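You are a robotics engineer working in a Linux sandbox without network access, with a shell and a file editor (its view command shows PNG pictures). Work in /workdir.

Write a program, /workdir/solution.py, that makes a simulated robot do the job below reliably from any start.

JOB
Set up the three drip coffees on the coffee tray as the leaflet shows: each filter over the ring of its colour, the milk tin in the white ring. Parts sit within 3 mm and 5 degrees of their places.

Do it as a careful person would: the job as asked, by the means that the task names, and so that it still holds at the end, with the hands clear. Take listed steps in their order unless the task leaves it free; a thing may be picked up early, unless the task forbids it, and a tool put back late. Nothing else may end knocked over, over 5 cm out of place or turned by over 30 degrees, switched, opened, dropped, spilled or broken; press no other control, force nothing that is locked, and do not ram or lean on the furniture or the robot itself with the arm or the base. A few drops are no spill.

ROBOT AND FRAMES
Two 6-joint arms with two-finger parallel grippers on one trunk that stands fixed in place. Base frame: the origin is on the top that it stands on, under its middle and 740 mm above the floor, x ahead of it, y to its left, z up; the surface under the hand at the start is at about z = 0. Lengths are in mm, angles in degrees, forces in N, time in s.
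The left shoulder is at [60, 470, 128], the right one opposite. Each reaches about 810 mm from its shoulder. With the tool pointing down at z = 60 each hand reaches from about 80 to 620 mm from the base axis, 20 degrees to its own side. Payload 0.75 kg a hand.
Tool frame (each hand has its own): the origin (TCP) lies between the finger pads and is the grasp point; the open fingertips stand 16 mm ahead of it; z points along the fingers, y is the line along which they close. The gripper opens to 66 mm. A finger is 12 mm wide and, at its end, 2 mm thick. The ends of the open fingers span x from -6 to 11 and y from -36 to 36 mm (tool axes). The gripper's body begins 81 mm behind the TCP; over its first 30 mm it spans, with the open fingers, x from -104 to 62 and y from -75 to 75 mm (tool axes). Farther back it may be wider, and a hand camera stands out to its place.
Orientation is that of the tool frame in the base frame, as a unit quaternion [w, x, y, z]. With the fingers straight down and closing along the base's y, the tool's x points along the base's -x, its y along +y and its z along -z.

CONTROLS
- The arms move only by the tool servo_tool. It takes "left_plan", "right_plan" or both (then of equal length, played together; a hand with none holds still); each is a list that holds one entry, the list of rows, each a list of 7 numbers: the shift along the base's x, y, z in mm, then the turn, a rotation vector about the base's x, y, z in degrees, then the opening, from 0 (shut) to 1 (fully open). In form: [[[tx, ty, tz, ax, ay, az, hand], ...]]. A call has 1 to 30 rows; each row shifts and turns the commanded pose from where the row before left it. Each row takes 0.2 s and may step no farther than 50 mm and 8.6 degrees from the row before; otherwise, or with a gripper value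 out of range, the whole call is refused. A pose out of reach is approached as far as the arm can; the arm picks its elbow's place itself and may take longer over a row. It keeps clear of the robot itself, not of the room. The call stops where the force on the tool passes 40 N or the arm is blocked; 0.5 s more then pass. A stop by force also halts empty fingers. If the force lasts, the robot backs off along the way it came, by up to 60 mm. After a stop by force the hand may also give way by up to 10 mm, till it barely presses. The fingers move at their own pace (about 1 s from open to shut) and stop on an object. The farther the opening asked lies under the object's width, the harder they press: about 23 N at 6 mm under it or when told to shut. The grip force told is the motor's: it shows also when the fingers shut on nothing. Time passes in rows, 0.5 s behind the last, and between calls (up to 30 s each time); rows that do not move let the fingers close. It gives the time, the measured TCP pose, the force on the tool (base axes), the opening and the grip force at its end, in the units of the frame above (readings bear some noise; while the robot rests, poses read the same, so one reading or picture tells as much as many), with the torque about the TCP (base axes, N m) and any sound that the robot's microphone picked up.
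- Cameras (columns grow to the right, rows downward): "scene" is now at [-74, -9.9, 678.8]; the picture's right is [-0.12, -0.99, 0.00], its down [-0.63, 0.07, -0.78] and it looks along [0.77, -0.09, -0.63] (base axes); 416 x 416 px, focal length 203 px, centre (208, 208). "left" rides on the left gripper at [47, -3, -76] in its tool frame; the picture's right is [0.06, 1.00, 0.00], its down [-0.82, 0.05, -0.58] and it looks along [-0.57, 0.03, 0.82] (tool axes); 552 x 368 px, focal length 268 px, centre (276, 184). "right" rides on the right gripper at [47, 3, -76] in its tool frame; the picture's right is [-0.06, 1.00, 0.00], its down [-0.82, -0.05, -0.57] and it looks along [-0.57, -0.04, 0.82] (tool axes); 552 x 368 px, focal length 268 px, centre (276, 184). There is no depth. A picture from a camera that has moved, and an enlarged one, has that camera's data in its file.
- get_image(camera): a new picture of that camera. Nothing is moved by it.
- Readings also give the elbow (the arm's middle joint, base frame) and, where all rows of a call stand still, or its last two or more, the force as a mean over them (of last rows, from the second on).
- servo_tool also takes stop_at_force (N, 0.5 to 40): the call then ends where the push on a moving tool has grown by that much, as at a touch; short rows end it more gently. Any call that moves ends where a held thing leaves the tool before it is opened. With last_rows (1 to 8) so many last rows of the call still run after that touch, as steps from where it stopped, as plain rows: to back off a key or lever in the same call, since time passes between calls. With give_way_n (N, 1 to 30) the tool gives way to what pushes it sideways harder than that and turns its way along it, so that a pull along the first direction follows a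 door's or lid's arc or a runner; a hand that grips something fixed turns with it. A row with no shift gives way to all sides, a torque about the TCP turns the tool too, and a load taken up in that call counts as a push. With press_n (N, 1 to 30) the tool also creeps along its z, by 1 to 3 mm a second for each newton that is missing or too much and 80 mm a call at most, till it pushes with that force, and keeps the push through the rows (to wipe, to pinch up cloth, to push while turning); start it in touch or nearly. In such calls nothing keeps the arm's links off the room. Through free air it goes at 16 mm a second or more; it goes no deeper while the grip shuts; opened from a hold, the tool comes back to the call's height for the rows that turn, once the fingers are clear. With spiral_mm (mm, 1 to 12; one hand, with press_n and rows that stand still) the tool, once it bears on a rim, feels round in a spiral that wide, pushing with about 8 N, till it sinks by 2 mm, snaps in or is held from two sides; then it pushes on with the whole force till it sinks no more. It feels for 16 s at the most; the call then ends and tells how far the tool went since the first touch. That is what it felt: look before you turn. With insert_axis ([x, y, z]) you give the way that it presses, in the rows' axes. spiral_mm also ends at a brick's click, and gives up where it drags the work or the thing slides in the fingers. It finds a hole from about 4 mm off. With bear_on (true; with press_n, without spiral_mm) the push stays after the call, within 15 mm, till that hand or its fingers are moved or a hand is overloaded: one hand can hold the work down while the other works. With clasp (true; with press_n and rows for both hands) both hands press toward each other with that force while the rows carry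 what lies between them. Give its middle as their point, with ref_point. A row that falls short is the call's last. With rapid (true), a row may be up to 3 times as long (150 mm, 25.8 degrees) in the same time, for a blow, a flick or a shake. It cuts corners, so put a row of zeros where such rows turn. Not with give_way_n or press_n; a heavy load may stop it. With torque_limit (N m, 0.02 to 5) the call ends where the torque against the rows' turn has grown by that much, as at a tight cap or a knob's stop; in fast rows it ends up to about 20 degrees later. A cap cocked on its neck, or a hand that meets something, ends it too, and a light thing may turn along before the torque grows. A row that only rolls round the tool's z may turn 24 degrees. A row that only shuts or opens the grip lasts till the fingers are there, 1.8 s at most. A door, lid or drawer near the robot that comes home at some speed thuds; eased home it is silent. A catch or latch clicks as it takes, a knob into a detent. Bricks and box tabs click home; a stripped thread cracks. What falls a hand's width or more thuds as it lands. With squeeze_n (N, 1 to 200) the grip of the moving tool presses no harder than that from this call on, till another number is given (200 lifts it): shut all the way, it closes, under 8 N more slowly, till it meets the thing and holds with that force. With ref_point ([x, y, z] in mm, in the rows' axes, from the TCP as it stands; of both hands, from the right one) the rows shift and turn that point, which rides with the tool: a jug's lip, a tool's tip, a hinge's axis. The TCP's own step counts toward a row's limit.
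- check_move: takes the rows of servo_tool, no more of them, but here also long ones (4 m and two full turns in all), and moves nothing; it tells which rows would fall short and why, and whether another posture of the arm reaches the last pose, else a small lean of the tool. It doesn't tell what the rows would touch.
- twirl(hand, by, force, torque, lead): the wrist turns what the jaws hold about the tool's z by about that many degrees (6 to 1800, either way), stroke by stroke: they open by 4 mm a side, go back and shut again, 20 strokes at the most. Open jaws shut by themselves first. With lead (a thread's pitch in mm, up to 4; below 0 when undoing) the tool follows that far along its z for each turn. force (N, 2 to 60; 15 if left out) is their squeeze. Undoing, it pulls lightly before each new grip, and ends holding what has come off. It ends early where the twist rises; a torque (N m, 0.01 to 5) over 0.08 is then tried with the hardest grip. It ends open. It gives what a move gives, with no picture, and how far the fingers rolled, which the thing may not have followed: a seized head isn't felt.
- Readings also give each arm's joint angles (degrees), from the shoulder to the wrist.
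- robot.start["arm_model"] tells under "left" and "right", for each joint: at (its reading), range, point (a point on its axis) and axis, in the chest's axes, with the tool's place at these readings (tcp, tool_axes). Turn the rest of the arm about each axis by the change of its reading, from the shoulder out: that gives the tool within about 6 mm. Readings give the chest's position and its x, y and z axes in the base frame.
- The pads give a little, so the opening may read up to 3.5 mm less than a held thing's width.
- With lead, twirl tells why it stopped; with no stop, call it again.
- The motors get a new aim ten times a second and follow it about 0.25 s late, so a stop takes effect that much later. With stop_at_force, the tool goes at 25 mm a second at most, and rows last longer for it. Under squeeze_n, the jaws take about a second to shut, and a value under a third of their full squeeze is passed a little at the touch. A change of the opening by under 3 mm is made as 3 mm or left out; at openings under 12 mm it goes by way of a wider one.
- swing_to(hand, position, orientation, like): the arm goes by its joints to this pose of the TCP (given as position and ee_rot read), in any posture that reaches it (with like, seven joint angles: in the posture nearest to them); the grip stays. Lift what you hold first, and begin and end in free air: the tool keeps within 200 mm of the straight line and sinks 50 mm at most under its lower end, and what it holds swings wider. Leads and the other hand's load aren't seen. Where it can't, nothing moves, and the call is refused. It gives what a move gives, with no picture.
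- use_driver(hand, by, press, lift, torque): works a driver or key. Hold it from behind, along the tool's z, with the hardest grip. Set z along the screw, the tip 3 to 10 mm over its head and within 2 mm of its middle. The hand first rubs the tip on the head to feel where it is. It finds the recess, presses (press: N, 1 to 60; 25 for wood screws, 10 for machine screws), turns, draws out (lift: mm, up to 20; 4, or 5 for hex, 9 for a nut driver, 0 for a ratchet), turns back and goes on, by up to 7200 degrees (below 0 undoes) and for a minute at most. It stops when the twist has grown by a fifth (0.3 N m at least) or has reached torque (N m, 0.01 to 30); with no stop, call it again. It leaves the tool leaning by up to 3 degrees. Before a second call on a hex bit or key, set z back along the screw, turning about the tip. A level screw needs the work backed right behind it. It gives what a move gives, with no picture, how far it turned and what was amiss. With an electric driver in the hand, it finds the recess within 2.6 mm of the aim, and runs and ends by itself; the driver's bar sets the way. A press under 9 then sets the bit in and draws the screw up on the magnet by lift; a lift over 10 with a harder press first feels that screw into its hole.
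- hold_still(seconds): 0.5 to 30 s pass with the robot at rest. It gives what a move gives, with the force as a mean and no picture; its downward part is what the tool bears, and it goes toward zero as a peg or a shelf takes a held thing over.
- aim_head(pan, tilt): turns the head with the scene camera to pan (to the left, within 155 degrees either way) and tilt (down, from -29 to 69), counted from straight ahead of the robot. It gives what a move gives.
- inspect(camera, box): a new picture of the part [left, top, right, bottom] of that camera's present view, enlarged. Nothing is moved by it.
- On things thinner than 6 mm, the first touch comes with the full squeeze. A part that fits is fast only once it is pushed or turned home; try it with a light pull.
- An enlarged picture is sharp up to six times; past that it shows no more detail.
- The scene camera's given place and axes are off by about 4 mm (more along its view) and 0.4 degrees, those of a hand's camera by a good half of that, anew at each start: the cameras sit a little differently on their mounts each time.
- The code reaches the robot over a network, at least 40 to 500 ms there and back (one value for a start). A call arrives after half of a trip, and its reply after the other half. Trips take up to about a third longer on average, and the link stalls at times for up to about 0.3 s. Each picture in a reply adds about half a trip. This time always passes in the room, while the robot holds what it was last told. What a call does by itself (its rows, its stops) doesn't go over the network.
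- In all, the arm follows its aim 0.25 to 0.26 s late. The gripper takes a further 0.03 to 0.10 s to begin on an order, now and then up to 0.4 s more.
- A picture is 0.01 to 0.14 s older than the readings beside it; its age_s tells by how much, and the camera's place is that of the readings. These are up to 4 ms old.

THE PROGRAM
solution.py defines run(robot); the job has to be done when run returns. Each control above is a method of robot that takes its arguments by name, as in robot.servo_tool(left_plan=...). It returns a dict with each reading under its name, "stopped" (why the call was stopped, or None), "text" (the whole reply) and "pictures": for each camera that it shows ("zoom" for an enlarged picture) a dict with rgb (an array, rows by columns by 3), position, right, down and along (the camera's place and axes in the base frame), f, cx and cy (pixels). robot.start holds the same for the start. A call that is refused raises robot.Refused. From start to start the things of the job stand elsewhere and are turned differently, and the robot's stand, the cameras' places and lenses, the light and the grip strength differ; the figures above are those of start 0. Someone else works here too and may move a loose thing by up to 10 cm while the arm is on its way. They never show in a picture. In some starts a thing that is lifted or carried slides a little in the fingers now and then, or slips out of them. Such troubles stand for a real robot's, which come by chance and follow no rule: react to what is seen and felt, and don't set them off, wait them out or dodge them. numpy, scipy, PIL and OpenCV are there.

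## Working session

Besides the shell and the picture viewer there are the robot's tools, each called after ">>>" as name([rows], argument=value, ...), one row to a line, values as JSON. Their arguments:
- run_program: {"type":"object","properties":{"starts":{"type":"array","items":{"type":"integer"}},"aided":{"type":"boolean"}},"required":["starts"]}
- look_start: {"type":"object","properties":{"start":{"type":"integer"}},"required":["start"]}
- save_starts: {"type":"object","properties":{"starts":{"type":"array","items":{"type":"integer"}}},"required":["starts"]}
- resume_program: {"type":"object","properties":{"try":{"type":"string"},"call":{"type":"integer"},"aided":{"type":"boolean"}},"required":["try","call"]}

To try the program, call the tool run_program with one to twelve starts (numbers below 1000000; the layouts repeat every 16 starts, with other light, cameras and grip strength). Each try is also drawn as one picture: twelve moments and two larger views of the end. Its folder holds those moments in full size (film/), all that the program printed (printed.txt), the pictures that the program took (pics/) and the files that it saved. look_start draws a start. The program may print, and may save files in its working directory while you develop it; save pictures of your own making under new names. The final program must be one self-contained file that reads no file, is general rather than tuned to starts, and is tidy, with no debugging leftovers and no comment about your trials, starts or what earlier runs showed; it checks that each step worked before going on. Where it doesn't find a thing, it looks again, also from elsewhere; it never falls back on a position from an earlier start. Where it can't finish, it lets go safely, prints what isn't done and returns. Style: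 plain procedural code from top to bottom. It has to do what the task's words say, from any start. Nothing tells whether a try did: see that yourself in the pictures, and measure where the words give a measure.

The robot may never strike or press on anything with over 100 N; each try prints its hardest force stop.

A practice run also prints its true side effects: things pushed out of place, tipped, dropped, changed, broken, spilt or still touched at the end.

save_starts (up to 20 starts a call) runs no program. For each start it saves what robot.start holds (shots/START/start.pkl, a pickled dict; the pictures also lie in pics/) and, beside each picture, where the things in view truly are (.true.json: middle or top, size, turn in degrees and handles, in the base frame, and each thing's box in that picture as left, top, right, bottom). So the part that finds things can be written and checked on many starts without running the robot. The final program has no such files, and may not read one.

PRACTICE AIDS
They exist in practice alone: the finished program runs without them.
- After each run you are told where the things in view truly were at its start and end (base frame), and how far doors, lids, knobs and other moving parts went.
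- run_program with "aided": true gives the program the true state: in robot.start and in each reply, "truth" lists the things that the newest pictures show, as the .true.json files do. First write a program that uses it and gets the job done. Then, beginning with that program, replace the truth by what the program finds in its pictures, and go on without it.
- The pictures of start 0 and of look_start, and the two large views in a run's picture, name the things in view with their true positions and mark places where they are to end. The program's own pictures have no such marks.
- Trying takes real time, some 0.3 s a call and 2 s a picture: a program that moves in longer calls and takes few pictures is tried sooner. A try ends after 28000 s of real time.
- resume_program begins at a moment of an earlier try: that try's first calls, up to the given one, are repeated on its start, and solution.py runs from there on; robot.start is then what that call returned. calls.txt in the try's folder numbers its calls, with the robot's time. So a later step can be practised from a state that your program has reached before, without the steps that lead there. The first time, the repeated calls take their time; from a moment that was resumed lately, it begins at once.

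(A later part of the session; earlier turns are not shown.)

```bash
cd /workdir; ls; ls src dev runs; wc -l src/*
```

```text
__pycache__
dev
pics
runs
shots
solution.py
src
src_v0
start0
viz
dev:
build.sh
data.py
e_arm.py
e_arm2.py
e_lag.py
exp_common.py
kin0.py
lib.py
mosaic.py
plot.py
replay.py
sheet.py
showlook.py
t1.py
t10.py
t11.py
t12.py
t13.py
t14.py
t15.py
t16.py
t17.py
t18.py
t19.py
t2.py
t20.py
t21.py
t22.py
t23.py
t24.py
t25.py
t26.py
t27.py
t28.py
t29.py
t3.py
t30.py
t31.py
t32.py
t33.py
t34.py
t35.py
t4.py
t5.py
t6.py
t7.py
t8.py
t9.py
track.py
x_exp1.py
x_log.py

runs:
002_start1
003_start0
004_start0
004_start1
005_start0
006_start0
007_start0
007_start1
007_start10
007_start13
007_start2
007_start4
007_start7
007_start8
008_start11
008_start12
008_start14
008_start15
008_start3
008_start5
008_start6
008_start9
009_start12
010_start12
011_start12
012_start5
013_start0
013_start1
013_start11
013_start13
013_start2
013_start4
013_start8
013_start9
014_start10
014_start12
014_start13
014_start14
014_start15
014_start2
014_start3
014_start5
014_start6
014_start7
014_start8
015_start3

src:
a_head.py
b_shapes.py
c_vision.py
d_arm.py
e_survey.py
f_plan.py
g_motion.py
h_look.py
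i_job.py
   17 src/a_head.py
  150 src/b_shapes.py
  198 src/c_vision.py
  116 src/d_arm.py
  307 src/e_survey.py
  438 src/f_plan.py
  162 src/g_motion.py
  149 src/h_look.py
  193 src/i_job.py
 1730 total
```

```bash
cd /workdir; cat src/a_head.py src/b_shapes.py src/c_vision.py
```

```text
"""Sets up three drip coffees on the coffee tray, in the order of the leaflet.

Every part is a turned shape of known profile. Its outline is fitted to the edges in
the head camera's enlarged pictures and in the hand cameras' pictures. The same fits
tell where a hand truly is and how a part sits in the fingers.
Lengths are in mm; angles are in radians unless a name or a comment says degrees.
"""
import itertools

import cv2
import numpy as np
from scipy.spatial import ConvexHull
from scipy.spatial.transform import Rotation

UP = np.array([0.0, 0.0, 1.0])
DEG = np.pi / 180

# ---------------------------------------------------------------- the parts

# Profiles as (radius, height). "solid" is the cut through the material, "rims" are the
# circles that show as edges, and "walls" are the faces that show as side outlines.
SHAPES = {
    "glass": {
        "solid": [(0, 0), (24.8, 0), (29, 80), (26, 80), (21.8, 10), (0, 10)],
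        "rims": [(29, 80), (26, 80), (24.7, 1.5), (21.8, 10)],
        "walls": [(24.8, 1.5, 28.9, 80)]},
    "tin": {
        "solid": [(0, 0), (25, 0), (25, 52), (0, 52)],
        "rims": [(24.8, 51.7), (24.8, 48), (24.8, 41), (24.8, 11), (24.8, 4)],
        "walls": [(24.7, 2, 24.7, 50)]},
    "plate": {
        "solid": [(0, 0), (23.3, 0), (23.3, 6.5), (40, 6.5), (40, 8), (28, 8.5), (28, 17),
                  (25.3, 17), (25.3, 8.5), (0, 8.5)],
        "rims": [(40, 7.9), (27.9, 16.9), (25.3, 16.8), (28, 8.7)],
        "walls": []},
    "chamber": {
        "solid": [(0, 0), (23.4, 0), (23.4, 11), (28.4, 16), (28.4, 62), (26, 62), (26, 22),
                  (0, 22)],
        "rims": [(28.5, 62), (26.1, 62), (28.3, 15.8), (23.4, 1.7)],
        "walls": [(28.3, 16, 28.3, 62)]},
    "disc": {
        "solid": [(0, 0), (24, 0), (24, 3), (3, 3), (3, 16), (6.4, 16), (6.4, 32), (0, 32)],
        "rims": [(24.1, 3), (5.6, 32), (6.4, 16.3)],
        "walls": [(6.4, 16, 6.4, 31), (2.9, 3, 2.9, 16)]},
    "lid": {
        "solid": [(0, 0), (24.3, 0), (24.3, 6), (29.8, 6), (29.8, 7.5), (20, 12), (7.5, 14.5),
                  (7.5, 29), (0, 29)],
        "rims": [(29.7, 7.4), (7.2, 28.6), (7.6, 14.6)],
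        "walls": [(7.5, 15, 7.5, 28)]},
    "handle": {
        "solid": [(0, 28), (5.3, 28), (5.3, 40), (0, 40)],
        "rims": [(4.8, 39.5)],
        "walls": [(5.3, 29, 5.3, 39)]},
    "ring": {
        "solid": [(26.2, 0), (31.2, 0), (31.2, 12), (26.2, 12)],
        "rims": [(31.2, 12), (26.1, 10.9), (31.1, 0.1), (26.2, 0)],
        "walls": []},
}
HANDLE_HEIGHT = 50.0
GRID = 4


def solid_map(profile):
    """The profile as a bitmap over (height, radius), a little shrunk."""
    bitmap = np.zeros((100 * GRID, 100 * GRID), np.uint8)
    cv2.fillPoly(bitmap, [np.int32(np.array(profile) * GRID + [0, 4 * GRID])], 1)
    return cv2.erode(bitmap, np.ones((5, 5), np.uint8)) > 0


SOLIDS = {kind: solid_map(shape["solid"]) for kind, shape in SHAPES.items()}
HEIGHT = {kind: max(z for _, z in shape["solid"]) for kind, shape in SHAPES.items()}
RADIUS = {kind: max(r for r, _ in shape["solid"]) for kind, shape in SHAPES.items()}


def turn(vector):
    return Rotation.from_rotvec(vector).as_matrix()


def turn_of(matrix):
    return Rotation.from_matrix(matrix).as_rotvec()


def about_z(angle):
    c, s = np.cos(angle), np.sin(angle)
    return np.array([[c, -s, 0], [s, c, 0], [0, 0, 1.0]])


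def about_y(angle):
    c, s = np.cos(angle), np.sin(angle)
    return np.array([[c, 0, s], [0, 1.0, 0], [-s, 0, c]])


def unit(vectors):
    return vectors / np.maximum(np.linalg.norm(vectors, axis=-1, keepdims=True), 1e-9)


def new_part(kind, colour, position, rotation=None):
    """A part's place "p" is the middle of its underside, and "R" holds its axes."""
    return {"kind": kind, "colour": colour, "p": np.array(position, float),
            "R": np.eye(3) if rotation is None else np.array(rotation, float)}


def pieces_of(part):
    """The turned shapes that make up a part, each as (kind, origin, axes)."""
    pieces = [(part["kind"], part["p"], part["R"])] if part["kind"] in SHAPES else []
    if part["kind"] == "chamber" and part.get("handles"):
        hub = part["p"] + HANDLE_HEIGHT * part["R"][:, 2]
        pieces += [("handle", hub, part["R"] @ about_y(side * np.pi / 2)) for side in (1, -1)]
    return pieces


def outline(part, eye, spacing):
    """Points and tangents of all the edges of a part, as seen from the eye."""
    points, tangents = [], []
    for start, end in part.get("lines", []):
        count = max(2, int(np.linalg.norm(end - start) / spacing))
        line = start + np.outer((np.arange(count) + 0.5) / count, end - start)
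        points.append(line @ part["R"].T + part["p"])
        tangents.append(np.tile(part["R"] @ unit(end - start), (count, 1)))
    for kind, origin, axes in pieces_of(part):
        ex, ey, ez = (eye - origin) @ axes
        own_points, own_tangents = [], []
        for r, z in SHAPES[kind]["rims"]:
            a = np.linspace(0, 2 * np.pi, max(8, int(2 * np.pi * r / spacing)), endpoint=False)
            own_points.append(np.c_[r * np.cos(a), r * np.sin(a), np.full(len(a), z)])
            own_tangents.append(np.c_[-np.sin(a), np.cos(a), np.zeros(len(a))])
        for r0, z0, r1, z1 in SHAPES[kind]["walls"]:
            cosine = (r0 + (r1 - r0) / (z1 - z0) * (ez - z0)) / max(np.hypot(ex, ey), 1e-6)
            if abs(cosine) > 0.9:
                continue
            count = max(2, int((z1 - z0) / spacing))
            for side in (1, -1):
                a = np.arctan2(ey, ex) + side * np.arccos(cosine)
                foot = np.array([r0 * np.cos(a), r0 * np.sin(a), z0])
                run = np.array([r1 * np.cos(a), r1 * np.sin(a), z1]) - foot
                own_points.append(foot + np.outer((np.arange(count) + 0.5) / count, run))
                own_tangents.append(np.tile(unit(run), (count, 1)))
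        points.append(np.vstack(own_points) @ axes.T + origin)
        tangents.append(np.vstack(own_tangents) @ axes.T)
    return np.vstack(points), np.vstack(tangents)


def hidden_by_parts(points, eye, parts):
    """Which of the points an opaque part hides from the eye."""
    hidden = np.zeros(len(points), bool)
    rays = unit(eye - points)
    for part in parts:
        if part["kind"] == "glass":
            continue
        for kind, origin, axes in pieces_of(part):
            size = np.hypot(RADIUS[kind], HEIGHT[kind] / 2)
            to_middle = origin + axes[:, 2] * HEIGHT[kind] / 2 - points
            along = np.sum(to_middle * rays, 1)
            half = np.sqrt(np.maximum(size ** 2 - np.sum(to_middle ** 2, 1) + along ** 2, 0))
            near = np.flatnonzero((half > 0) & (along + half > 1) & ~hidden)
            if not len(near):
                continue
            first = np.maximum(along - half, 0.5)[near, None]
            steps = first + np.linspace(0, 1, 90) * ((along + half)[near, None] - first)
            local = (((points[near] - origin) @ axes)[:, None]
                     + steps[..., None] * (rays[near] @ axes)[:, None])
            column = np.minimum(np.hypot(local[..., 0], local[..., 1]), 99) * GRID
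            row = np.clip(local[..., 2] + 4, 0, 99) * GRID
            hidden[near] = SOLIDS[kind][row.astype(int), column.astype(int)].any(1)
    return hidden


# ---------------------------------------------------------------- pictures and edge fits

def view_of(picture):
    """A picture made ready for edge searches. The columns of "R" are the camera's axes."""
    left, _, right = np.linalg.svd(np.array([picture[k] for k in ("right", "down", "along")]).T)
    rgb = picture["rgb"]
    tones = cv2.GaussianBlur(rgb.astype(np.float32), (0, 0), 0.6)
    return {"rgb": rgb, "tones": tones, "p": np.array(picture["position"], float),
            "R": left @ right, "f": picture["f"], "blocks": [],
            "centre": np.array([picture["cx"], picture["cy"]]) - 0.5}


def project(view, points):
    local = (np.asarray(points, float) - view["p"]) @ view["R"]
    return view["centre"] + view["f"] * local[..., :2] / np.maximum(local[..., 2:], 1.0)


def inside(view, pixels, margin):
    height, width = view["rgb"].shape[:2]
    return ((pixels >= margin).all(-1) & (pixels[..., 0] < width - 1 - margin)
            & (pixels[..., 1] < height - 1 - margin))


def hidden_by_robot(view, points):
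    """Which points lie behind one of the view's convex blocks, given in the camera's frame."""
    points = (points - view["p"]) @ view["R"]
    hidden = np.zeros(len(points), bool)
    for planes in view["blocks"]:
        start = points @ planes[:, :3].T + planes[:, 3]
        change = planes[:, 3] - start
        crossing = -start / np.where(np.abs(change) < 1e-9, 1e-9, change)
        enter = np.where(change < 0, crossing, 0).max(1)
        leave = np.where(change >= 0, crossing, 1).min(1)
        hidden |= np.maximum(enter, 0) < np.minimum(leave, 1)
    return hidden


def visible_outline(view, part, parts, spacing=None):
    """The part's edge points that this view can show, with their tangents."""
    if spacing is None:
        spacing = np.clip(4 * np.linalg.norm(part["p"] - view["p"]) / view["f"], 1.5, 6)
    points, tangents = outline(part, view["p"], spacing)
    keep = inside(view, project(view, points), 3) & ((points - view["p"]) @ view["R"][:, 2] > 20)
    points, tangents = points[keep], tangents[keep]
    keep = ~hidden_by_robot(view, points)
    points, tangents = points[keep], tangents[keep]
    others = [other for other in parts if other is not part]
    keep = ~hidden_by_parts(points, view["p"], [part] + others)
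    return points[keep], tangents[keep]


def pixels_and_normals(view, points, tangents):
    pixels = project(view, points)
    along = unit(project(view, points + 0.1 * tangents) - pixels)
    return pixels, np.stack([-along[..., 1], along[..., 0]], -1)


def nearest_edges(view, pixels, normals, reach):
    """For each pixel, the offset along its normal to the likeliest edge, and its strength."""
    count = int(2 * np.ceil(reach)) + 3
    offsets = np.arange(-count, count + 1) * 0.5
    tones = 0
    for shift in (-1.5, 0, 1.5):
        line = (pixels + shift * normals[:, ::-1] * [1, -1])[:, None] \
            + offsets[:, None] * normals[:, None]
        tones = tones + cv2.remap(view["tones"], np.float32(line), None, cv2.INTER_LINEAR,
                                  borderMode=cv2.BORDER_REPLICATE) / 3
    slope = np.linalg.norm(tones[:, 2:] - tones[:, :-2], axis=2)
    slope *= 100 / (tones.mean((1, 2))[:, None] + 60)
    before, here, after = slope[:, :-2], slope[:, 1:-1], slope[:, 2:]
    offsets = offsets[2:-2]
    merit = np.where((here > before) & (here >= after), here / (here + 8), 0)
    merit = merit * np.exp(-(offsets / reach) ** 2)
    best = np.arange(len(pixels)), merit.argmax(1)
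    bend = np.minimum(before[best] - 2 * here[best] + after[best], -1e-6)
    offset = offsets[best[1]] + np.clip(0.25 * (before[best] - after[best]) / bend, -0.3, 0.3)
    return offset, np.where(merit[best] > 0, here[best] ** 2 / (here[best] ** 2 + 12), 0)


def shift_body(body, twist, pivot):
    """Shifts a part or a view by twist[:3] and turns it about the pivot by twist[3:]."""
    rotation = turn(twist[3:])
    body["p"] = pivot + rotation @ (body["p"] - pivot) + twist[:3]
    body["R"] = rotation @ body["R"]


def cross_matrix(v):
    return np.array([[0, -v[2], v[1]], [v[2], 0, -v[0]], [-v[1], v[0], 0]])


def loose(bodies, shift, degrees, pivot):
    """One unknown of a fit: bodies that move as one, and how far they may be off."""
    spread = np.r_[np.broadcast_to(shift, 3), np.broadcast_to(degrees, 3) * DEG]
    return {"bodies": bodies, "pivot": np.array(pivot, float), "twist": np.zeros(6),
            "prior": np.diag(1 / spread ** 2)}


def fit(sightings, unknowns, parts, reaches=(5, 3, 2, 1.5, 1.5)):
    """Moves the unknowns until the outlines of the (view, part) sightings lie on edges.

    Returns, for each sighting, the share of its outline that found an edge and the
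    number of its points. Each unknown gets "evidence", what the edges tell about it.
    """
    size = 6 * len(unknowns)
    local = []
    for round_number, reach in enumerate(reaches):
        if round_number in (0, 2):
            local = [visible_outline(view, part, parts) for view, part in sightings]
            local = [((points - part["p"]) @ part["R"], tangents @ part["R"])
                     for (points, tangents), (_, part) in zip(local, sightings)]
        rows, misses, weights, support = [np.zeros((0, size))], [[]], [[]], []
        for (view, part), (points, tangents) in zip(sightings, local):
            if len(points) < 4:
                support.append((0.0, 0))
                continue
            points, tangents = points @ part["R"].T + part["p"], tangents @ part["R"].T
            pixels, normals = pixels_and_normals(view, points, tangents)
            miss, strength = nearest_edges(view, pixels, normals, reach)
            support.append((np.mean(strength * (np.abs(miss) < 1.0)), len(points)))
            depth = (points - view["p"]) @ view["R"][:, 2]
            outward = np.sum(normals * (pixels - view["centre"]), 1)
            slope = np.c_[view["f"] * normals, -outward] @ view["R"].T / depth[:, None]
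            row = np.zeros((len(points), size))
            for k, unknown in enumerate(unknowns):
                sign = (any(body is part for body in unknown["bodies"])
                        - any(body is view for body in unknown["bodies"]))
                if sign:
                    arm = points - unknown["pivot"] - unknown["twist"][:3]
                    row[:, 6 * k:6 * k + 6] = sign * np.c_[slope, np.cross(arm, slope)]
            rows.append(row)
            misses.append(miss)
            weights.append(strength)
        rows, misses, weights = np.vstack(rows), np.hstack(misses), np.hstack(weights)
        prior = np.zeros((size, size))
        for k, unknown in enumerate(unknowns):
            prior[6 * k:6 * k + 6, 6 * k:6 * k + 6] = unknown["prior"]
        so_far = np.hstack([unknown["twist"] for unknown in unknowns])
        step = np.zeros(size)
        for _ in range(4):
            weight = weights / (1 + ((misses - rows @ step) / (0.4 * reach)) ** 2) ** 2
            evidence = rows.T @ (rows * weight[:, None])
            step = np.linalg.solve(evidence + prior, rows.T @ (weight * misses) - prior @ so_far)
        for k, unknown in enumerate(unknowns):
            own = slice(6 * k, 6 * k + 6)
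            for body in unknown["bodies"]:
                shift_body(body, step[own], unknown["pivot"] + unknown["twist"][:3])
            unknown["twist"] = unknown["twist"] + step[own]
            spread = np.linalg.inv(evidence + prior)[own, own]
            unknown["spread"] = spread
    return support


def edge_maps(view, blur):
    """For eight directions, how clearly an edge with that normal lies at each pixel."""
    key = ("maps", blur)
    if key not in view:
        tones = 100 * np.log(view["tones"] + 60)
        gx, gy = cv2.Sobel(tones, cv2.CV_32F, 1, 0) / 8, cv2.Sobel(tones, cv2.CV_32F, 0, 1) / 8
        xx, xy, yy = (gx * gx).sum(2), (gx * gy).sum(2), (gy * gy).sum(2)
        maps = []
        for angle in np.arange(8) * np.pi / 8:
            c, s = np.float32(np.cos(angle)), np.float32(np.sin(angle))
            power = np.maximum(c * c * xx + 2 * c * s * xy + s * s * yy, 0)
            clear = cv2.GaussianBlur(power / (xx + yy + 8) * (power / (xx + yy + 1e-3)) ** 2,
                                     (0, 0), blur)
            maps.append(clear - 0.7 * cv2.blur(clear, (21, 21)))
        view[key] = np.pad(np.array(maps), ((0, 0), (1, 1), (1, 1)))
    return view[key]


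def edge_score(view, pixels, normals, blur):
    """The mean edge clarity over the last axis of an array of pixels."""
    maps = edge_maps(view, blur)
    direction = np.rint(np.arctan2(normals[..., 1], normals[..., 0]) * 8 / np.pi).astype(int) % 8
    column = np.clip(pixels[..., 0] + 1.5, 0, maps.shape[2] - 1).astype(int)
    row = np.clip(pixels[..., 1] + 1.5, 0, maps.shape[1] - 1).astype(int)
    return maps[direction, row, column].mean(-1)


def best_twist(view, points, tangents, twists, pivot, blur=1.0):
    """Of many small motions of an outline, the one that lays it best on the edges."""
    pick = slice(None, None, len(points) // 250 + 1)
    points, tangents = points[pick], tangents[pick]
    _, normals = pixels_and_normals(view, points, tangents)
    scores = []
    for chunk in np.array_split(twists, len(twists) // 2000 + 1):
        moved = (points - pivot) @ turn(chunk[:, 3:]).transpose(0, 2, 1) + pivot
        scores.append(edge_score(view, project(view, moved + chunk[:, None, :3]), normals, blur))
    scores = np.hstack(scores)
    return twists[scores.argmax()], scores.max()


def twist_grid(*axes):
    """All sums of steps along the given (twist of one step, steps to either side) axes."""
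    counts = np.array(list(itertools.product(*[range(-n, n + 1) for _, n in axes])))
    return counts @ np.array([step for step, _ in axes], float)
```

```bash
cd /workdir; cat src/d_arm.py src/e_survey.py
```

```text
# ---------------------------------------------------------------- the arm's geometry

HANDS = ("left", "right")
SHOULDER = {"left": np.array([60.0, 470, 128.1]), "right": np.array([60.0, -470, 128.1])}
UPPER_ARM, FOREARM, WRIST = 305.85, 300.0, 199.8
ELBOW_OFFSET = 11.23 * DEG
LOWEST = np.array([-170, -95, 13, -120, 14, -160]) * DEG
HIGHEST = np.array([170, 66, 165, 120, 120, 160]) * DEG
FULL_OPENING = 66.0
HOME = {"left": np.array([300.0, 430, 300]), "right": np.array([300.0, -470, 300])}


def pointing(azimuth, lean):
    """The tool's axes with the fingers leaning from straight down toward the azimuth."""
    return about_z(azimuth) @ about_y(np.pi - lean)


def forward(hand, q):
    """The tool's position and axes, and each joint's axis and a point on it."""
    heading = about_z(q[0])
    elbow = SHOULDER[hand] + heading @ about_y(q[1] + ELBOW_OFFSET)[:, 2] * UPPER_ARM
    forearm = heading @ about_y(q[1] + q[2])
    wrist = elbow + forearm[:, 2] * FOREARM
    rolled = forearm @ about_z(q[3])
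    axes = rolled @ about_y(q[4]) @ about_z(q[5])
    joint_axes = np.array([UP, heading[:, 1], heading[:, 1], forearm[:, 2], rolled[:, 1], axes[:, 2]])
    joint_points = np.array([SHOULDER[hand], SHOULDER[hand], elbow, wrist, wrist, wrist])
    return wrist + axes[:, 2] * WRIST, axes, joint_axes, joint_points


def inverse(hand, position, axes):
    """The joint angles for a pose of the tool, and the reach that is left over."""
    wrist = position - WRIST * axes[:, 2] - SHOULDER[hand]
    heading, out = np.arctan2(wrist[1], wrist[0]), np.hypot(wrist[0], wrist[1])
    span = np.hypot(out, wrist[2])
    cosine = (span ** 2 - UPPER_ARM ** 2 - FOREARM ** 2) / (2 * UPPER_ARM * FOREARM)
    bend = np.arccos(np.clip(cosine, -1, 1))
    raised = np.arctan2(out, wrist[2]) - np.arctan2(FOREARM * np.sin(bend),
                                                    UPPER_ARM + FOREARM * np.cos(bend))
    m = (about_z(heading) @ about_y(raised + bend)).T @ axes
    q = [heading, raised - ELBOW_OFFSET, bend + ELBOW_OFFSET, np.arctan2(m[1, 2], m[0, 2]),
         np.arccos(np.clip(m[2, 2], -1, 1)), np.arctan2(m[2, 1], -m[2, 0])]
    return np.array(q), UPPER_ARM + FOREARM - span


def reach_left(hand, pose):
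    """How much farther the arm could stretch at this pose; below zero if it can't take it."""
    q, left_over = inverse(hand, *pose)
    return left_over if (q > LOWEST).all() and (q < HIGHEST).all() else min(left_over, -1)


def gravity_torques(hand, q):
    """What the arm's weight asks of each joint, in N m."""
    _, axes, joint_axes, points = forward(hand, q)
    masses = [((points[1] + points[2]) / 2, 0.8), ((points[2] + points[3]) / 2, 0.75),
              (points[3] + 70 * axes[:, 2], 0.8)]
    return np.array([sum(mass * np.cross(UP, middle - points[joint]) @ joint_axes[joint]
                         for middle, mass in masses[first:]) * 9.81e-3
                     for joint, first in enumerate((0, 0, 1, 2, 2, 2))])


def slab(*levels):
    """The corners of a convex block from levels (z, x from, x to, y from, y to)."""
    return np.array([[x, y, z] for z, x0, x1, y0, y1 in levels
                     for x in (x0, x1) for y in (y0, y1)], float)


def planes_of(corners):
    return np.unique(np.round(ConvexHull(corners).equations, 5), axis=0)


def skin_of(corners, spacing):
    """Points on the side faces and the two ends of a slab."""
    levels = corners.reshape(-1, 2, 2, 3)
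    points = []
    for upper, lower in zip(levels, levels[1:]):
        count = int(np.abs(upper - lower).max() / spacing) + 2
        for share in np.linspace(0, 1, count):
            low, high = (upper + share * (lower - upper))[[0, 1], [0, 1]]
            xs, ys = (np.linspace(low[k], high[k], int((high - low)[k] / spacing) + 2) for k in (0, 1))
            points += [[x, y, low[2]] for x in xs for y in ys
                       if share in (0, 1) or x in xs[[0, -1]] or y in ys[[0, -1]]]
    return np.array(points)


# The gripper in its tool frame. The finger is given with its pad at y = 0.
FINGER = slab((16.5, -3, 7.5, 0, 2.5), (-15, -14, 19, 0, 14), (-46, -26, 30, 0, 22),
              (-70, -20, 24, 0, 22))
GRIPPER = [slab((-68, -22, 22, -77, 77), (-95, -22, 22, -77, 77)),
           slab((-92, -46, 22, -22, 22), (-215, -46, 32, -32, 32)),
           slab((-85, -128, -45, -28, 28), (-132, -128, -45, -28, 28)),
           slab((-71, 20, 50, -12, 12), (-83, 20, 60, -12, 12), (-93, 20, 60, -12, 12))]
FINGER_PLANES = planes_of(FINGER)
GRIPPER_PLANES = [planes_of(corners) for corners in GRIPPER]
FINGER_SKIN = np.vstack([skin_of(FINGER[:8], 6), skin_of(FINGER[4:], 16)])
GRIPPER_SKIN = np.vstack([skin_of(corners, 20) for corners in GRIPPER])
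PAD = np.array([[x, 0, 16.5 - depth] for depth in np.arange(0, 20, 0.5)
                for x in np.linspace(-3 - depth / 3, 7.5 + depth / 3, int(21 + depth * 4 / 3))])
# The edges of the open fingers that the hand's camera sees against the background.
FINGER_LINES = np.array([[[7.1, -33, 16.7], [-2.7, -33, 16.3]], [[-3.4, -33, 7.6], [-11.6, -33, -40.5]],
                         [[8.4, -40.3, 10.2], [19.5, -37, -21.9]], [[7.1, 33, 16.7], [-2.8, 33, 16.4]],
                         [[-3.4, 33, 7.6], [-11.6, 33, -40.5]], [[8.3, 40.6, 10.5], [17.4, 38.7, -16.6]]])


def placed_planes(planes, position, axes, margin=0):
    normals = planes[:, :3] @ axes.T
    return np.c_[normals, planes[:, 3] - normals @ position - margin]


def gripper_blocks(pose, opening, margin, with_body):
    """The gripper as convex blocks in the base frame, to tell what it hides."""
    finger = FINGER_PLANES - np.outer(FINGER_PLANES[:, 1] * opening / 2, [0, 0, 0, 1])
    blocks = [finger, finger * [1, -1, 1, 1]] + (GRIPPER_PLANES if with_body else [])
    return [placed_planes(planes, *pose, margin) for planes in blocks]


# ---------------------------------------------------------------- finding things

COLOURS = ("teal", "gold", "red")
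HUES = {"red": 0, "gold": 45, "teal": 182}
PAINTED = {"plate": (34, 8), "chamber": (28.4, 52), "lid": (21, 12), "ring": (28.7, 12),
           "disc": (14, 3), "tin": (14, 52), "glass": (27, 45)}
COUNT = {"tin": 1, "glass": 3, "plate": 3, "chamber": 3, "disc": 3, "lid": 3}
FOOT = 24.0
MAT_FROM, MAT_TO, MAT_TOP = np.array([-139.5, -399]), np.array([178.5, 399]), 8.0
TRAY_HALF, TRAY_TOP, RING_OFFSET = 102.5, 22.0, 52.0
WORK_AREA = np.array([[270.0, -600], [720, 430]])


def stitched(whole, tiles):
    """Enlarged pictures of one view as one picture, each as bright as the whole view."""
    f = tiles[0]["f"]
    corner = np.min([[-tile["cx"], -tile["cy"]] for tile in tiles], 0)
    size = np.max([tile["rgb"].shape[1::-1] - np.array([tile["cx"], tile["cy"]])
                   for tile in tiles], 0) - corner
    size = tuple(int(side) for side in size)
    total, weights = 0, 1e-6
    for tile in tiles:
        height, width = tile["rgb"].shape[:2]
        scale = f / whole["f"]
        left, top = np.rint([whole["cx"] - tile["cx"] / scale, whole["cy"] - tile["cy"] / scale])
        crop = whole["rgb"][int(top):int(top + height / scale), int(left):int(left + width / scale)]
        levels = np.linspace(5, 95, 5)
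        toned = np.interp(tile["rgb"], np.r_[0, np.percentile(tile["rgb"], levels), 256],
                          np.r_[0, np.percentile(crop, levels), 256]).astype(np.float32)
        rows, columns = np.arange(height), np.arange(width)
        feather = np.outer(np.minimum(rows, rows[::-1]) + 0.1,
                           np.minimum(columns, columns[::-1]) + 0.1).astype(np.float32)
        shift = np.c_[np.eye(2), -np.array([tile["cx"], tile["cy"]]) - corner]
        weight = cv2.warpAffine(feather, shift, size)[..., None]
        total = total + weight * cv2.warpAffine(toned, shift, size, borderMode=cv2.BORDER_REPLICATE)
        weights = weights + weight
    return dict(tiles[0], rgb=np.uint8(np.minimum(total / weights + 0.5, 255)),
                cx=-corner[0], cy=-corner[1])


def head_tiles(robot, world, corners, side):
    """Enlarged pictures from the head that hold all the given points, each so many pixels wide."""
    pixels = project(world["head"], corners)
    low, high = pixels.min(0), pixels.max(0)
    counts = np.ceil((high - low) / (side - 2)).astype(int)
    stride = np.minimum(side - 2, (high - low - side).clip(0) / np.maximum(counts - 1, 1))
    last = np.array(world["head"]["rgb"].shape[1::-1]) - side
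    tiles = []
    for cell in np.ndindex(*counts):
        first = (low + high - side) / 2 + stride * (np.array(cell) - (counts - 1) / 2)
        left, top = (int(v) for v in np.clip(first, 0, last))
        reply = robot.inspect(camera="scene", box=[left, top, left + side, top + side])
        tiles.append(reply["pictures"]["zoom"])
    return tiles


def head_view(world, picture):
    return dict(view_of(picture), p=world["head"]["p"], R=world["head"]["R"])


def box_corners(low, high):
    return np.array(list(itertools.product(*zip(low, high))), float)


def tints_of(view, part, parts):
    """How strongly the part's painted face shows each of the colours."""
    r, z = PAINTED[part["kind"]]
    a = np.linspace(0, 2 * np.pi, 40, endpoint=False)
    points = np.c_[r * np.cos(a), r * np.sin(a), np.full(40, z)] @ part["R"].T + part["p"]
    points = points[inside(view, project(view, points), 1)]
    points = points[~hidden_by_robot(view, points)]
    points = points[~hidden_by_parts(points, view["p"], [part] + parts)]
    if len(points) < 3:
        return dict.fromkeys(HUES, 0)
    column, row = np.rint(project(view, points)).astype(int).T
    hue, saturation, _ = cv2.cvtColor(view["tones"][row, column][None], cv2.COLOR_RGB2HSV)[0].T
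    apart = {colour: (hue - middle + 180) % 360 - 180 for colour, middle in HUES.items()}
    return {colour: np.percentile(saturation * np.exp(-(apart[colour] / 30) ** 2), 60)
            for colour in HUES}


def paint_of(view, part, parts):
    """The part's colour, or None if it is grey or clear."""
    tints = tints_of(view, part, parts)
    colour = max(tints, key=tints.get)
    return colour if tints[colour] > 0.3 else None


def beyond_mat(mat, places):
    """For each place (x, y), the way to it from the nearest point of the mat."""
    local = (places - mat["p"][:2]) @ mat["R"][:2, :2]
    return (local - np.clip(local, MAT_FROM, MAT_TO)) @ mat["R"][:2, :2].T


def depth_in_mat(mat, place):
    """How far inside the mat's edge a place lies; less than zero outside."""
    local = (place[:2] - mat["p"][:2]) @ mat["R"][:2, :2]
    return min((local - MAT_FROM).min(), (MAT_TO - local).min())


def resting(mat, places):
    """How an upright part rests at each place: on the mat, off it, or tipped over its edge."""
    beyond = beyond_mat(mat, places)
    gap = np.linalg.norm(beyond, axis=1)
    tilt = np.where((gap > 0) & (gap < FOOT), np.arcsin(MAT_TOP / (FOOT + gap)), 0)
    height = np.where(gap > 0, FOOT * np.sin(tilt), MAT_TOP)
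    hinge = unit(np.c_[-beyond[:, 1], beyond[:, 0], np.zeros(len(gap))])
    return np.c_[places, height], turn(hinge * tilt[:, None])


def scan(view, kind, area, poses_at, parts, step=2.0):
    """How well a part's outline fits at each place of a grid over the area."""
    xs, ys = np.arange(area[0][0], area[1][0], step), np.arange(area[0][1], area[1][1], step)
    grid = np.stack(np.meshgrid(xs, ys, indexing="ij"), -1)
    scores = np.zeros(grid.shape[:2], np.float32)
    span = int(70 / step)
    for i, j in itertools.product(range(0, len(xs), span), range(0, len(ys), span)):
        block = grid[i:i + span, j:j + span]
        positions, rotations = poses_at(block.reshape(-1, 2))
        sample = new_part(kind, None, positions.mean(0), rotations[len(rotations) // 2])
        points, tangents = outline(sample, view["p"], 4.0)
        seen = ~hidden_by_parts(points, view["p"], [sample] + parts)
        if seen.sum() < 10:
            continue
        _, normals = pixels_and_normals(view, points[seen], tangents[seen])
        local = (points[seen] - sample["p"]) @ sample["R"]
        pixels = project(view, local @ rotations.transpose(0, 2, 1) + positions[:, None])
        scores[i:i + span, j:j + span] = edge_score(view, pixels, normals, 1.5).reshape(
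            block.shape[:2])
    return grid, scores


def peaks(grid, scores, count):
    """The places of the best local maxima."""
    top = np.argwhere((scores == cv2.dilate(scores, np.ones((11, 11)))) & (scores > 0))
    top = top[np.argsort(-scores[tuple(top.T)])[:count]]
    return grid[tuple(top.T)]


def rests_level(world, part):
    depth = depth_in_mat(world["mat"], part["p"])
    return part["R"][2, 2] > np.cos(4 * DEG) and (depth > 4 or depth < -FOOT - 3)


def freedom(world, part):
    """The unknown for a part at rest: it keeps its height and stays level where it must."""
    if rests_level(world, part):
        return loose([part], [5, 5, 0.2], [0.1, 0.1, 3], part["p"])
    return loose([part], [5, 5, 1.5], [4, 4, 3], part["p"])


def tilts_and_shifts(shift, shifts, degrees, tilts):
    steps = np.diag([shift, shift, 0, degrees * DEG, degrees * DEG, 0])
    return twist_grid((steps[0], shifts), (steps[1], shifts), (steps[3], tilts), (steps[4], tilts))


def settle(view, world, part, parts):
    """Fits a part that was roughly found, and returns the share of its outline that fits."""
    if not rests_level(world, part):
        points, tangents = visible_outline(view, part, parts)
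        if len(points) > 10:
            pivot = points.mean(0)
            twist, _ = best_twist(view, points, tangents, tilts_and_shifts(1.5, 2, 3, 4), pivot)
            shift_body(part, twist, pivot)
    share, count = fit([(view, part)], [freedom(world, part)], parts, (4, 3, 2, 1.5))[0]
    return share * min(1, count / 40)


def turn_handles(view, part, parts):
    """Turns a chamber about its axis till its black handles lie where the picture shows them."""
    part["handles"] = False
    angles = np.arange(0, 180, 2) * DEG
    knob = np.array([[side * out, across, HANDLE_HEIGHT + up] for side in (1, -1)
                     for out in (31, 35, 39) for across, up in ((0, 5), (4, 2), (-4, 2), (0, -2))])
    points = np.vstack([knob @ (part["R"] @ about_z(angle)).T + part["p"] for angle in angles])
    pixels = project(view, points)
    seen = (inside(view, pixels, 1) & ~hidden_by_parts(points, view["p"], [part] + parts)
            & ~hidden_by_robot(view, points))
    if seen.mean() < 0.3:
        return
    column, row = np.rint(pixels[seen]).astype(int).T
    tones = view["tones"][row, column]
    light = np.percentile(tones.max(1), 70)
    black = np.exp(-(np.ptp(tones, axis=1) / (0.12 * light)) ** 2 - (tones.max(1) / (0.6 * light)) ** 2)
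    votes = np.zeros(len(points))
    votes[seen] = black - 0.15
    votes = votes.reshape(len(angles), -1).sum(1)
    votes = sum(np.roll(votes, shift) for shift in range(-3, 4))
    part["R"], part["handles"] = part["R"] @ about_z(angles[votes.argmax()]), True


def middle_of(part):
    return part["p"] + part["R"][:, 2] * HEIGHT[part["kind"]] / 2


def claims_same_place(view, part, other):
    """Whether two finds overlap in the room, or show as one thing in the picture."""
    if np.linalg.norm((middle_of(part) - middle_of(other))[:2]) < 40:
        return True
    tops = [each["p"] + each["R"][:, 2] * SHAPES[each["kind"]]["rims"][0][1] for each in (part, other)]
    rays = unit(np.array(tops) - view["p"])
    return np.linalg.norm(rays[0] - rays[1]) * np.linalg.norm(tops[0] - view["p"]) < 14


def find_parts(view, world, wanted, area, known):
    """Finds upright parts, given as (kind, colour), that are not among the known ones."""
    wanted, found, candidates = list(wanted), [], []
    for kind in {kind for kind, _ in wanted}:
        grid, scores = scan(view, kind, area, lambda places: resting(world["mat"], places), known)
        guesses = [new_part(kind, None, position, rotation)
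                   for position, rotation in zip(*resting(world["mat"], peaks(grid, scores, 40)))]
        candidates += [part for part in guesses
                       if not any(claims_same_place(view, part, other) for other in known)][:14]
    stale = candidates
    while wanted and candidates:
        for part in stale:
            part["share"] = settle(view, world, part, known + found)
            part["colour"] = paint_of(view, part, known + found)
            if part["kind"] == "glass" and part["colour"] == "teal":
                part["colour"], part["share"] = None, 0.8 * part["share"]
        fitting = [part for part in candidates if (part["kind"], part["colour"]) in wanted]
        best = max(fitting, key=lambda part: part["share"], default=None)
        if best is None or best["share"] < 0.42:
            break
        found.append(best)
        wanted.remove((best["kind"], best["colour"]))
        candidates = [part for part in candidates if not claims_same_place(view, part, best)
                      and any(part["kind"] == kind for kind, _ in wanted)]
        stale = [part for part in candidates if np.linalg.norm(part["p"] - best["p"]) < 130]
    for part in found:
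        if part["kind"] == "chamber":
            turn_handles(view, part, [other for other in known + found if other is not part])
    return found


def level_at(height):
    return lambda places: (np.c_[places, np.full(len(places), height)],
                           np.tile(np.eye(3), (len(places), 1, 1)))


def find_rings(view, parts):
    """The tray's four rings by colour, and the tray's middle and axes; None if unclear."""
    grid, scores = scan(view, "ring", [[330, -330], [660, 280]], level_at(TRAY_TOP), parts)
    corners = box_corners([-RING_OFFSET] * 2, [RING_OFFSET] * 2)
    best = (-np.inf,)
    for yaw in np.arange(-45, 45, 1.5) * DEG:
        offsets = corners @ about_z(yaw)[:2, :2].T
        total = sum(cv2.warpAffine(scores, np.c_[np.eye(2), -offset[::-1] / 2], scores.shape[::-1])
                    for offset in offsets)
        best = max(best, (total.max(), yaw, total.argmax()))
    tray = new_part("tray", None, [*grid.reshape(-1, 2)[best[2]], TRAY_TOP], about_z(best[1]))
    rings = [new_part("ring", None, tray["p"] + tray["R"][:, :2] @ corner) for corner in corners]
    body = loose(rings + [tray], [5, 5, 0.1], [0.05, 0.05, 3], tray["p"])
    support = fit([(view, ring) for ring in rings], [body], parts, (5, 4, 3, 2))
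    if np.mean([share for share, _ in support]) < 0.35:
        return None
    tints = [tints_of(view, ring, parts) for ring in rings]
    colours = max(itertools.permutations(COLOURS + ("white",)),
                  key=lambda order: sum(tint.get(colour, 0) for tint, colour in zip(tints, order)))
    for ring, colour in zip(rings, colours):
        ring["colour"] = colour
    return dict(zip(colours, rings)), tray


def find_mat(view, tray):
    """The mat, which lies under the tray."""
    mat = new_part("mat", None, [*tray["p"][:2], MAT_TOP], tray["R"])
    corners = np.c_[box_corners(MAT_FROM, MAT_TO), np.zeros(4)]
    mat["lines"] = corners[[[0, 1], [1, 3], [3, 2], [2, 0]]]
    steps = np.diag([1, 1, 0, 0, 0, 0.25 * DEG])
    twists = twist_grid((steps[0], 8), (steps[1], 8), (steps[5], 8))
    twist, _ = best_twist(view, *visible_outline(view, mat, []), twists, mat["p"], 1.5)
    shift_body(mat, twist, mat["p"])
    return mat


def find_leaflet(whole):
    """The leaflet's stand as a block, found by the outline of its foot."""
    foot = new_part("stand", None, [200, -30, 0])
    corners = np.c_[box_corners([-95, -210], [95, 210]), np.zeros(4)]
    foot["lines"] = corners[[[0, 1], [1, 3], [3, 2], [2, 0]]]
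    steps = np.diag([3, 3, 0, 0, 0, 1.5 * DEG])
    twists = twist_grid((steps[0], 12), (steps[1], 55), (steps[5], 8))
    twist, _ = best_twist(whole, *visible_outline(whole, foot, []), twists, foot["p"])
    shift_body(foot, twist, foot["p"])
    wedge = slab((0, -100, 105, -215, 215), (272, -75, -40, -215, 215))
    return placed_planes(planes_of(wedge), foot["p"], foot["R"])


def refine_head(view, world, with_mat):
    """Corrects the head camera's height and tilt, by the things that lie level."""
    fixed = list(world["rings"].values()) + [world["mat"]] * with_mat
    unknowns = [loose([view], [0.1, 0.1, 6], [0.5, 0.5, 0.01], world["tray"]["p"]),
                loose(list(world["rings"].values()) + [world["tray"]], [5, 5, 0.05],
                      [0.02, 0.02, 2], world["tray"]["p"]),
                loose([world["mat"]], [5, 5, 0.05], [0.02, 0.02, 2], world["mat"]["p"])]
    unknowns += [freedom(world, part) for part in world["parts"]]
    fit([(view, part) for part in fixed + world["parts"]], unknowns, world["parts"],
        (5, 4, 3, 2, 2, 1.5, 1.5))
    world["head"].update(p=view["p"], R=view["R"])


def all_wanted():
    return [(kind, colour) for kind, count in COUNT.items()
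            for colour in (COLOURS if kind in ("plate", "chamber", "lid") else [None] * count)]
```

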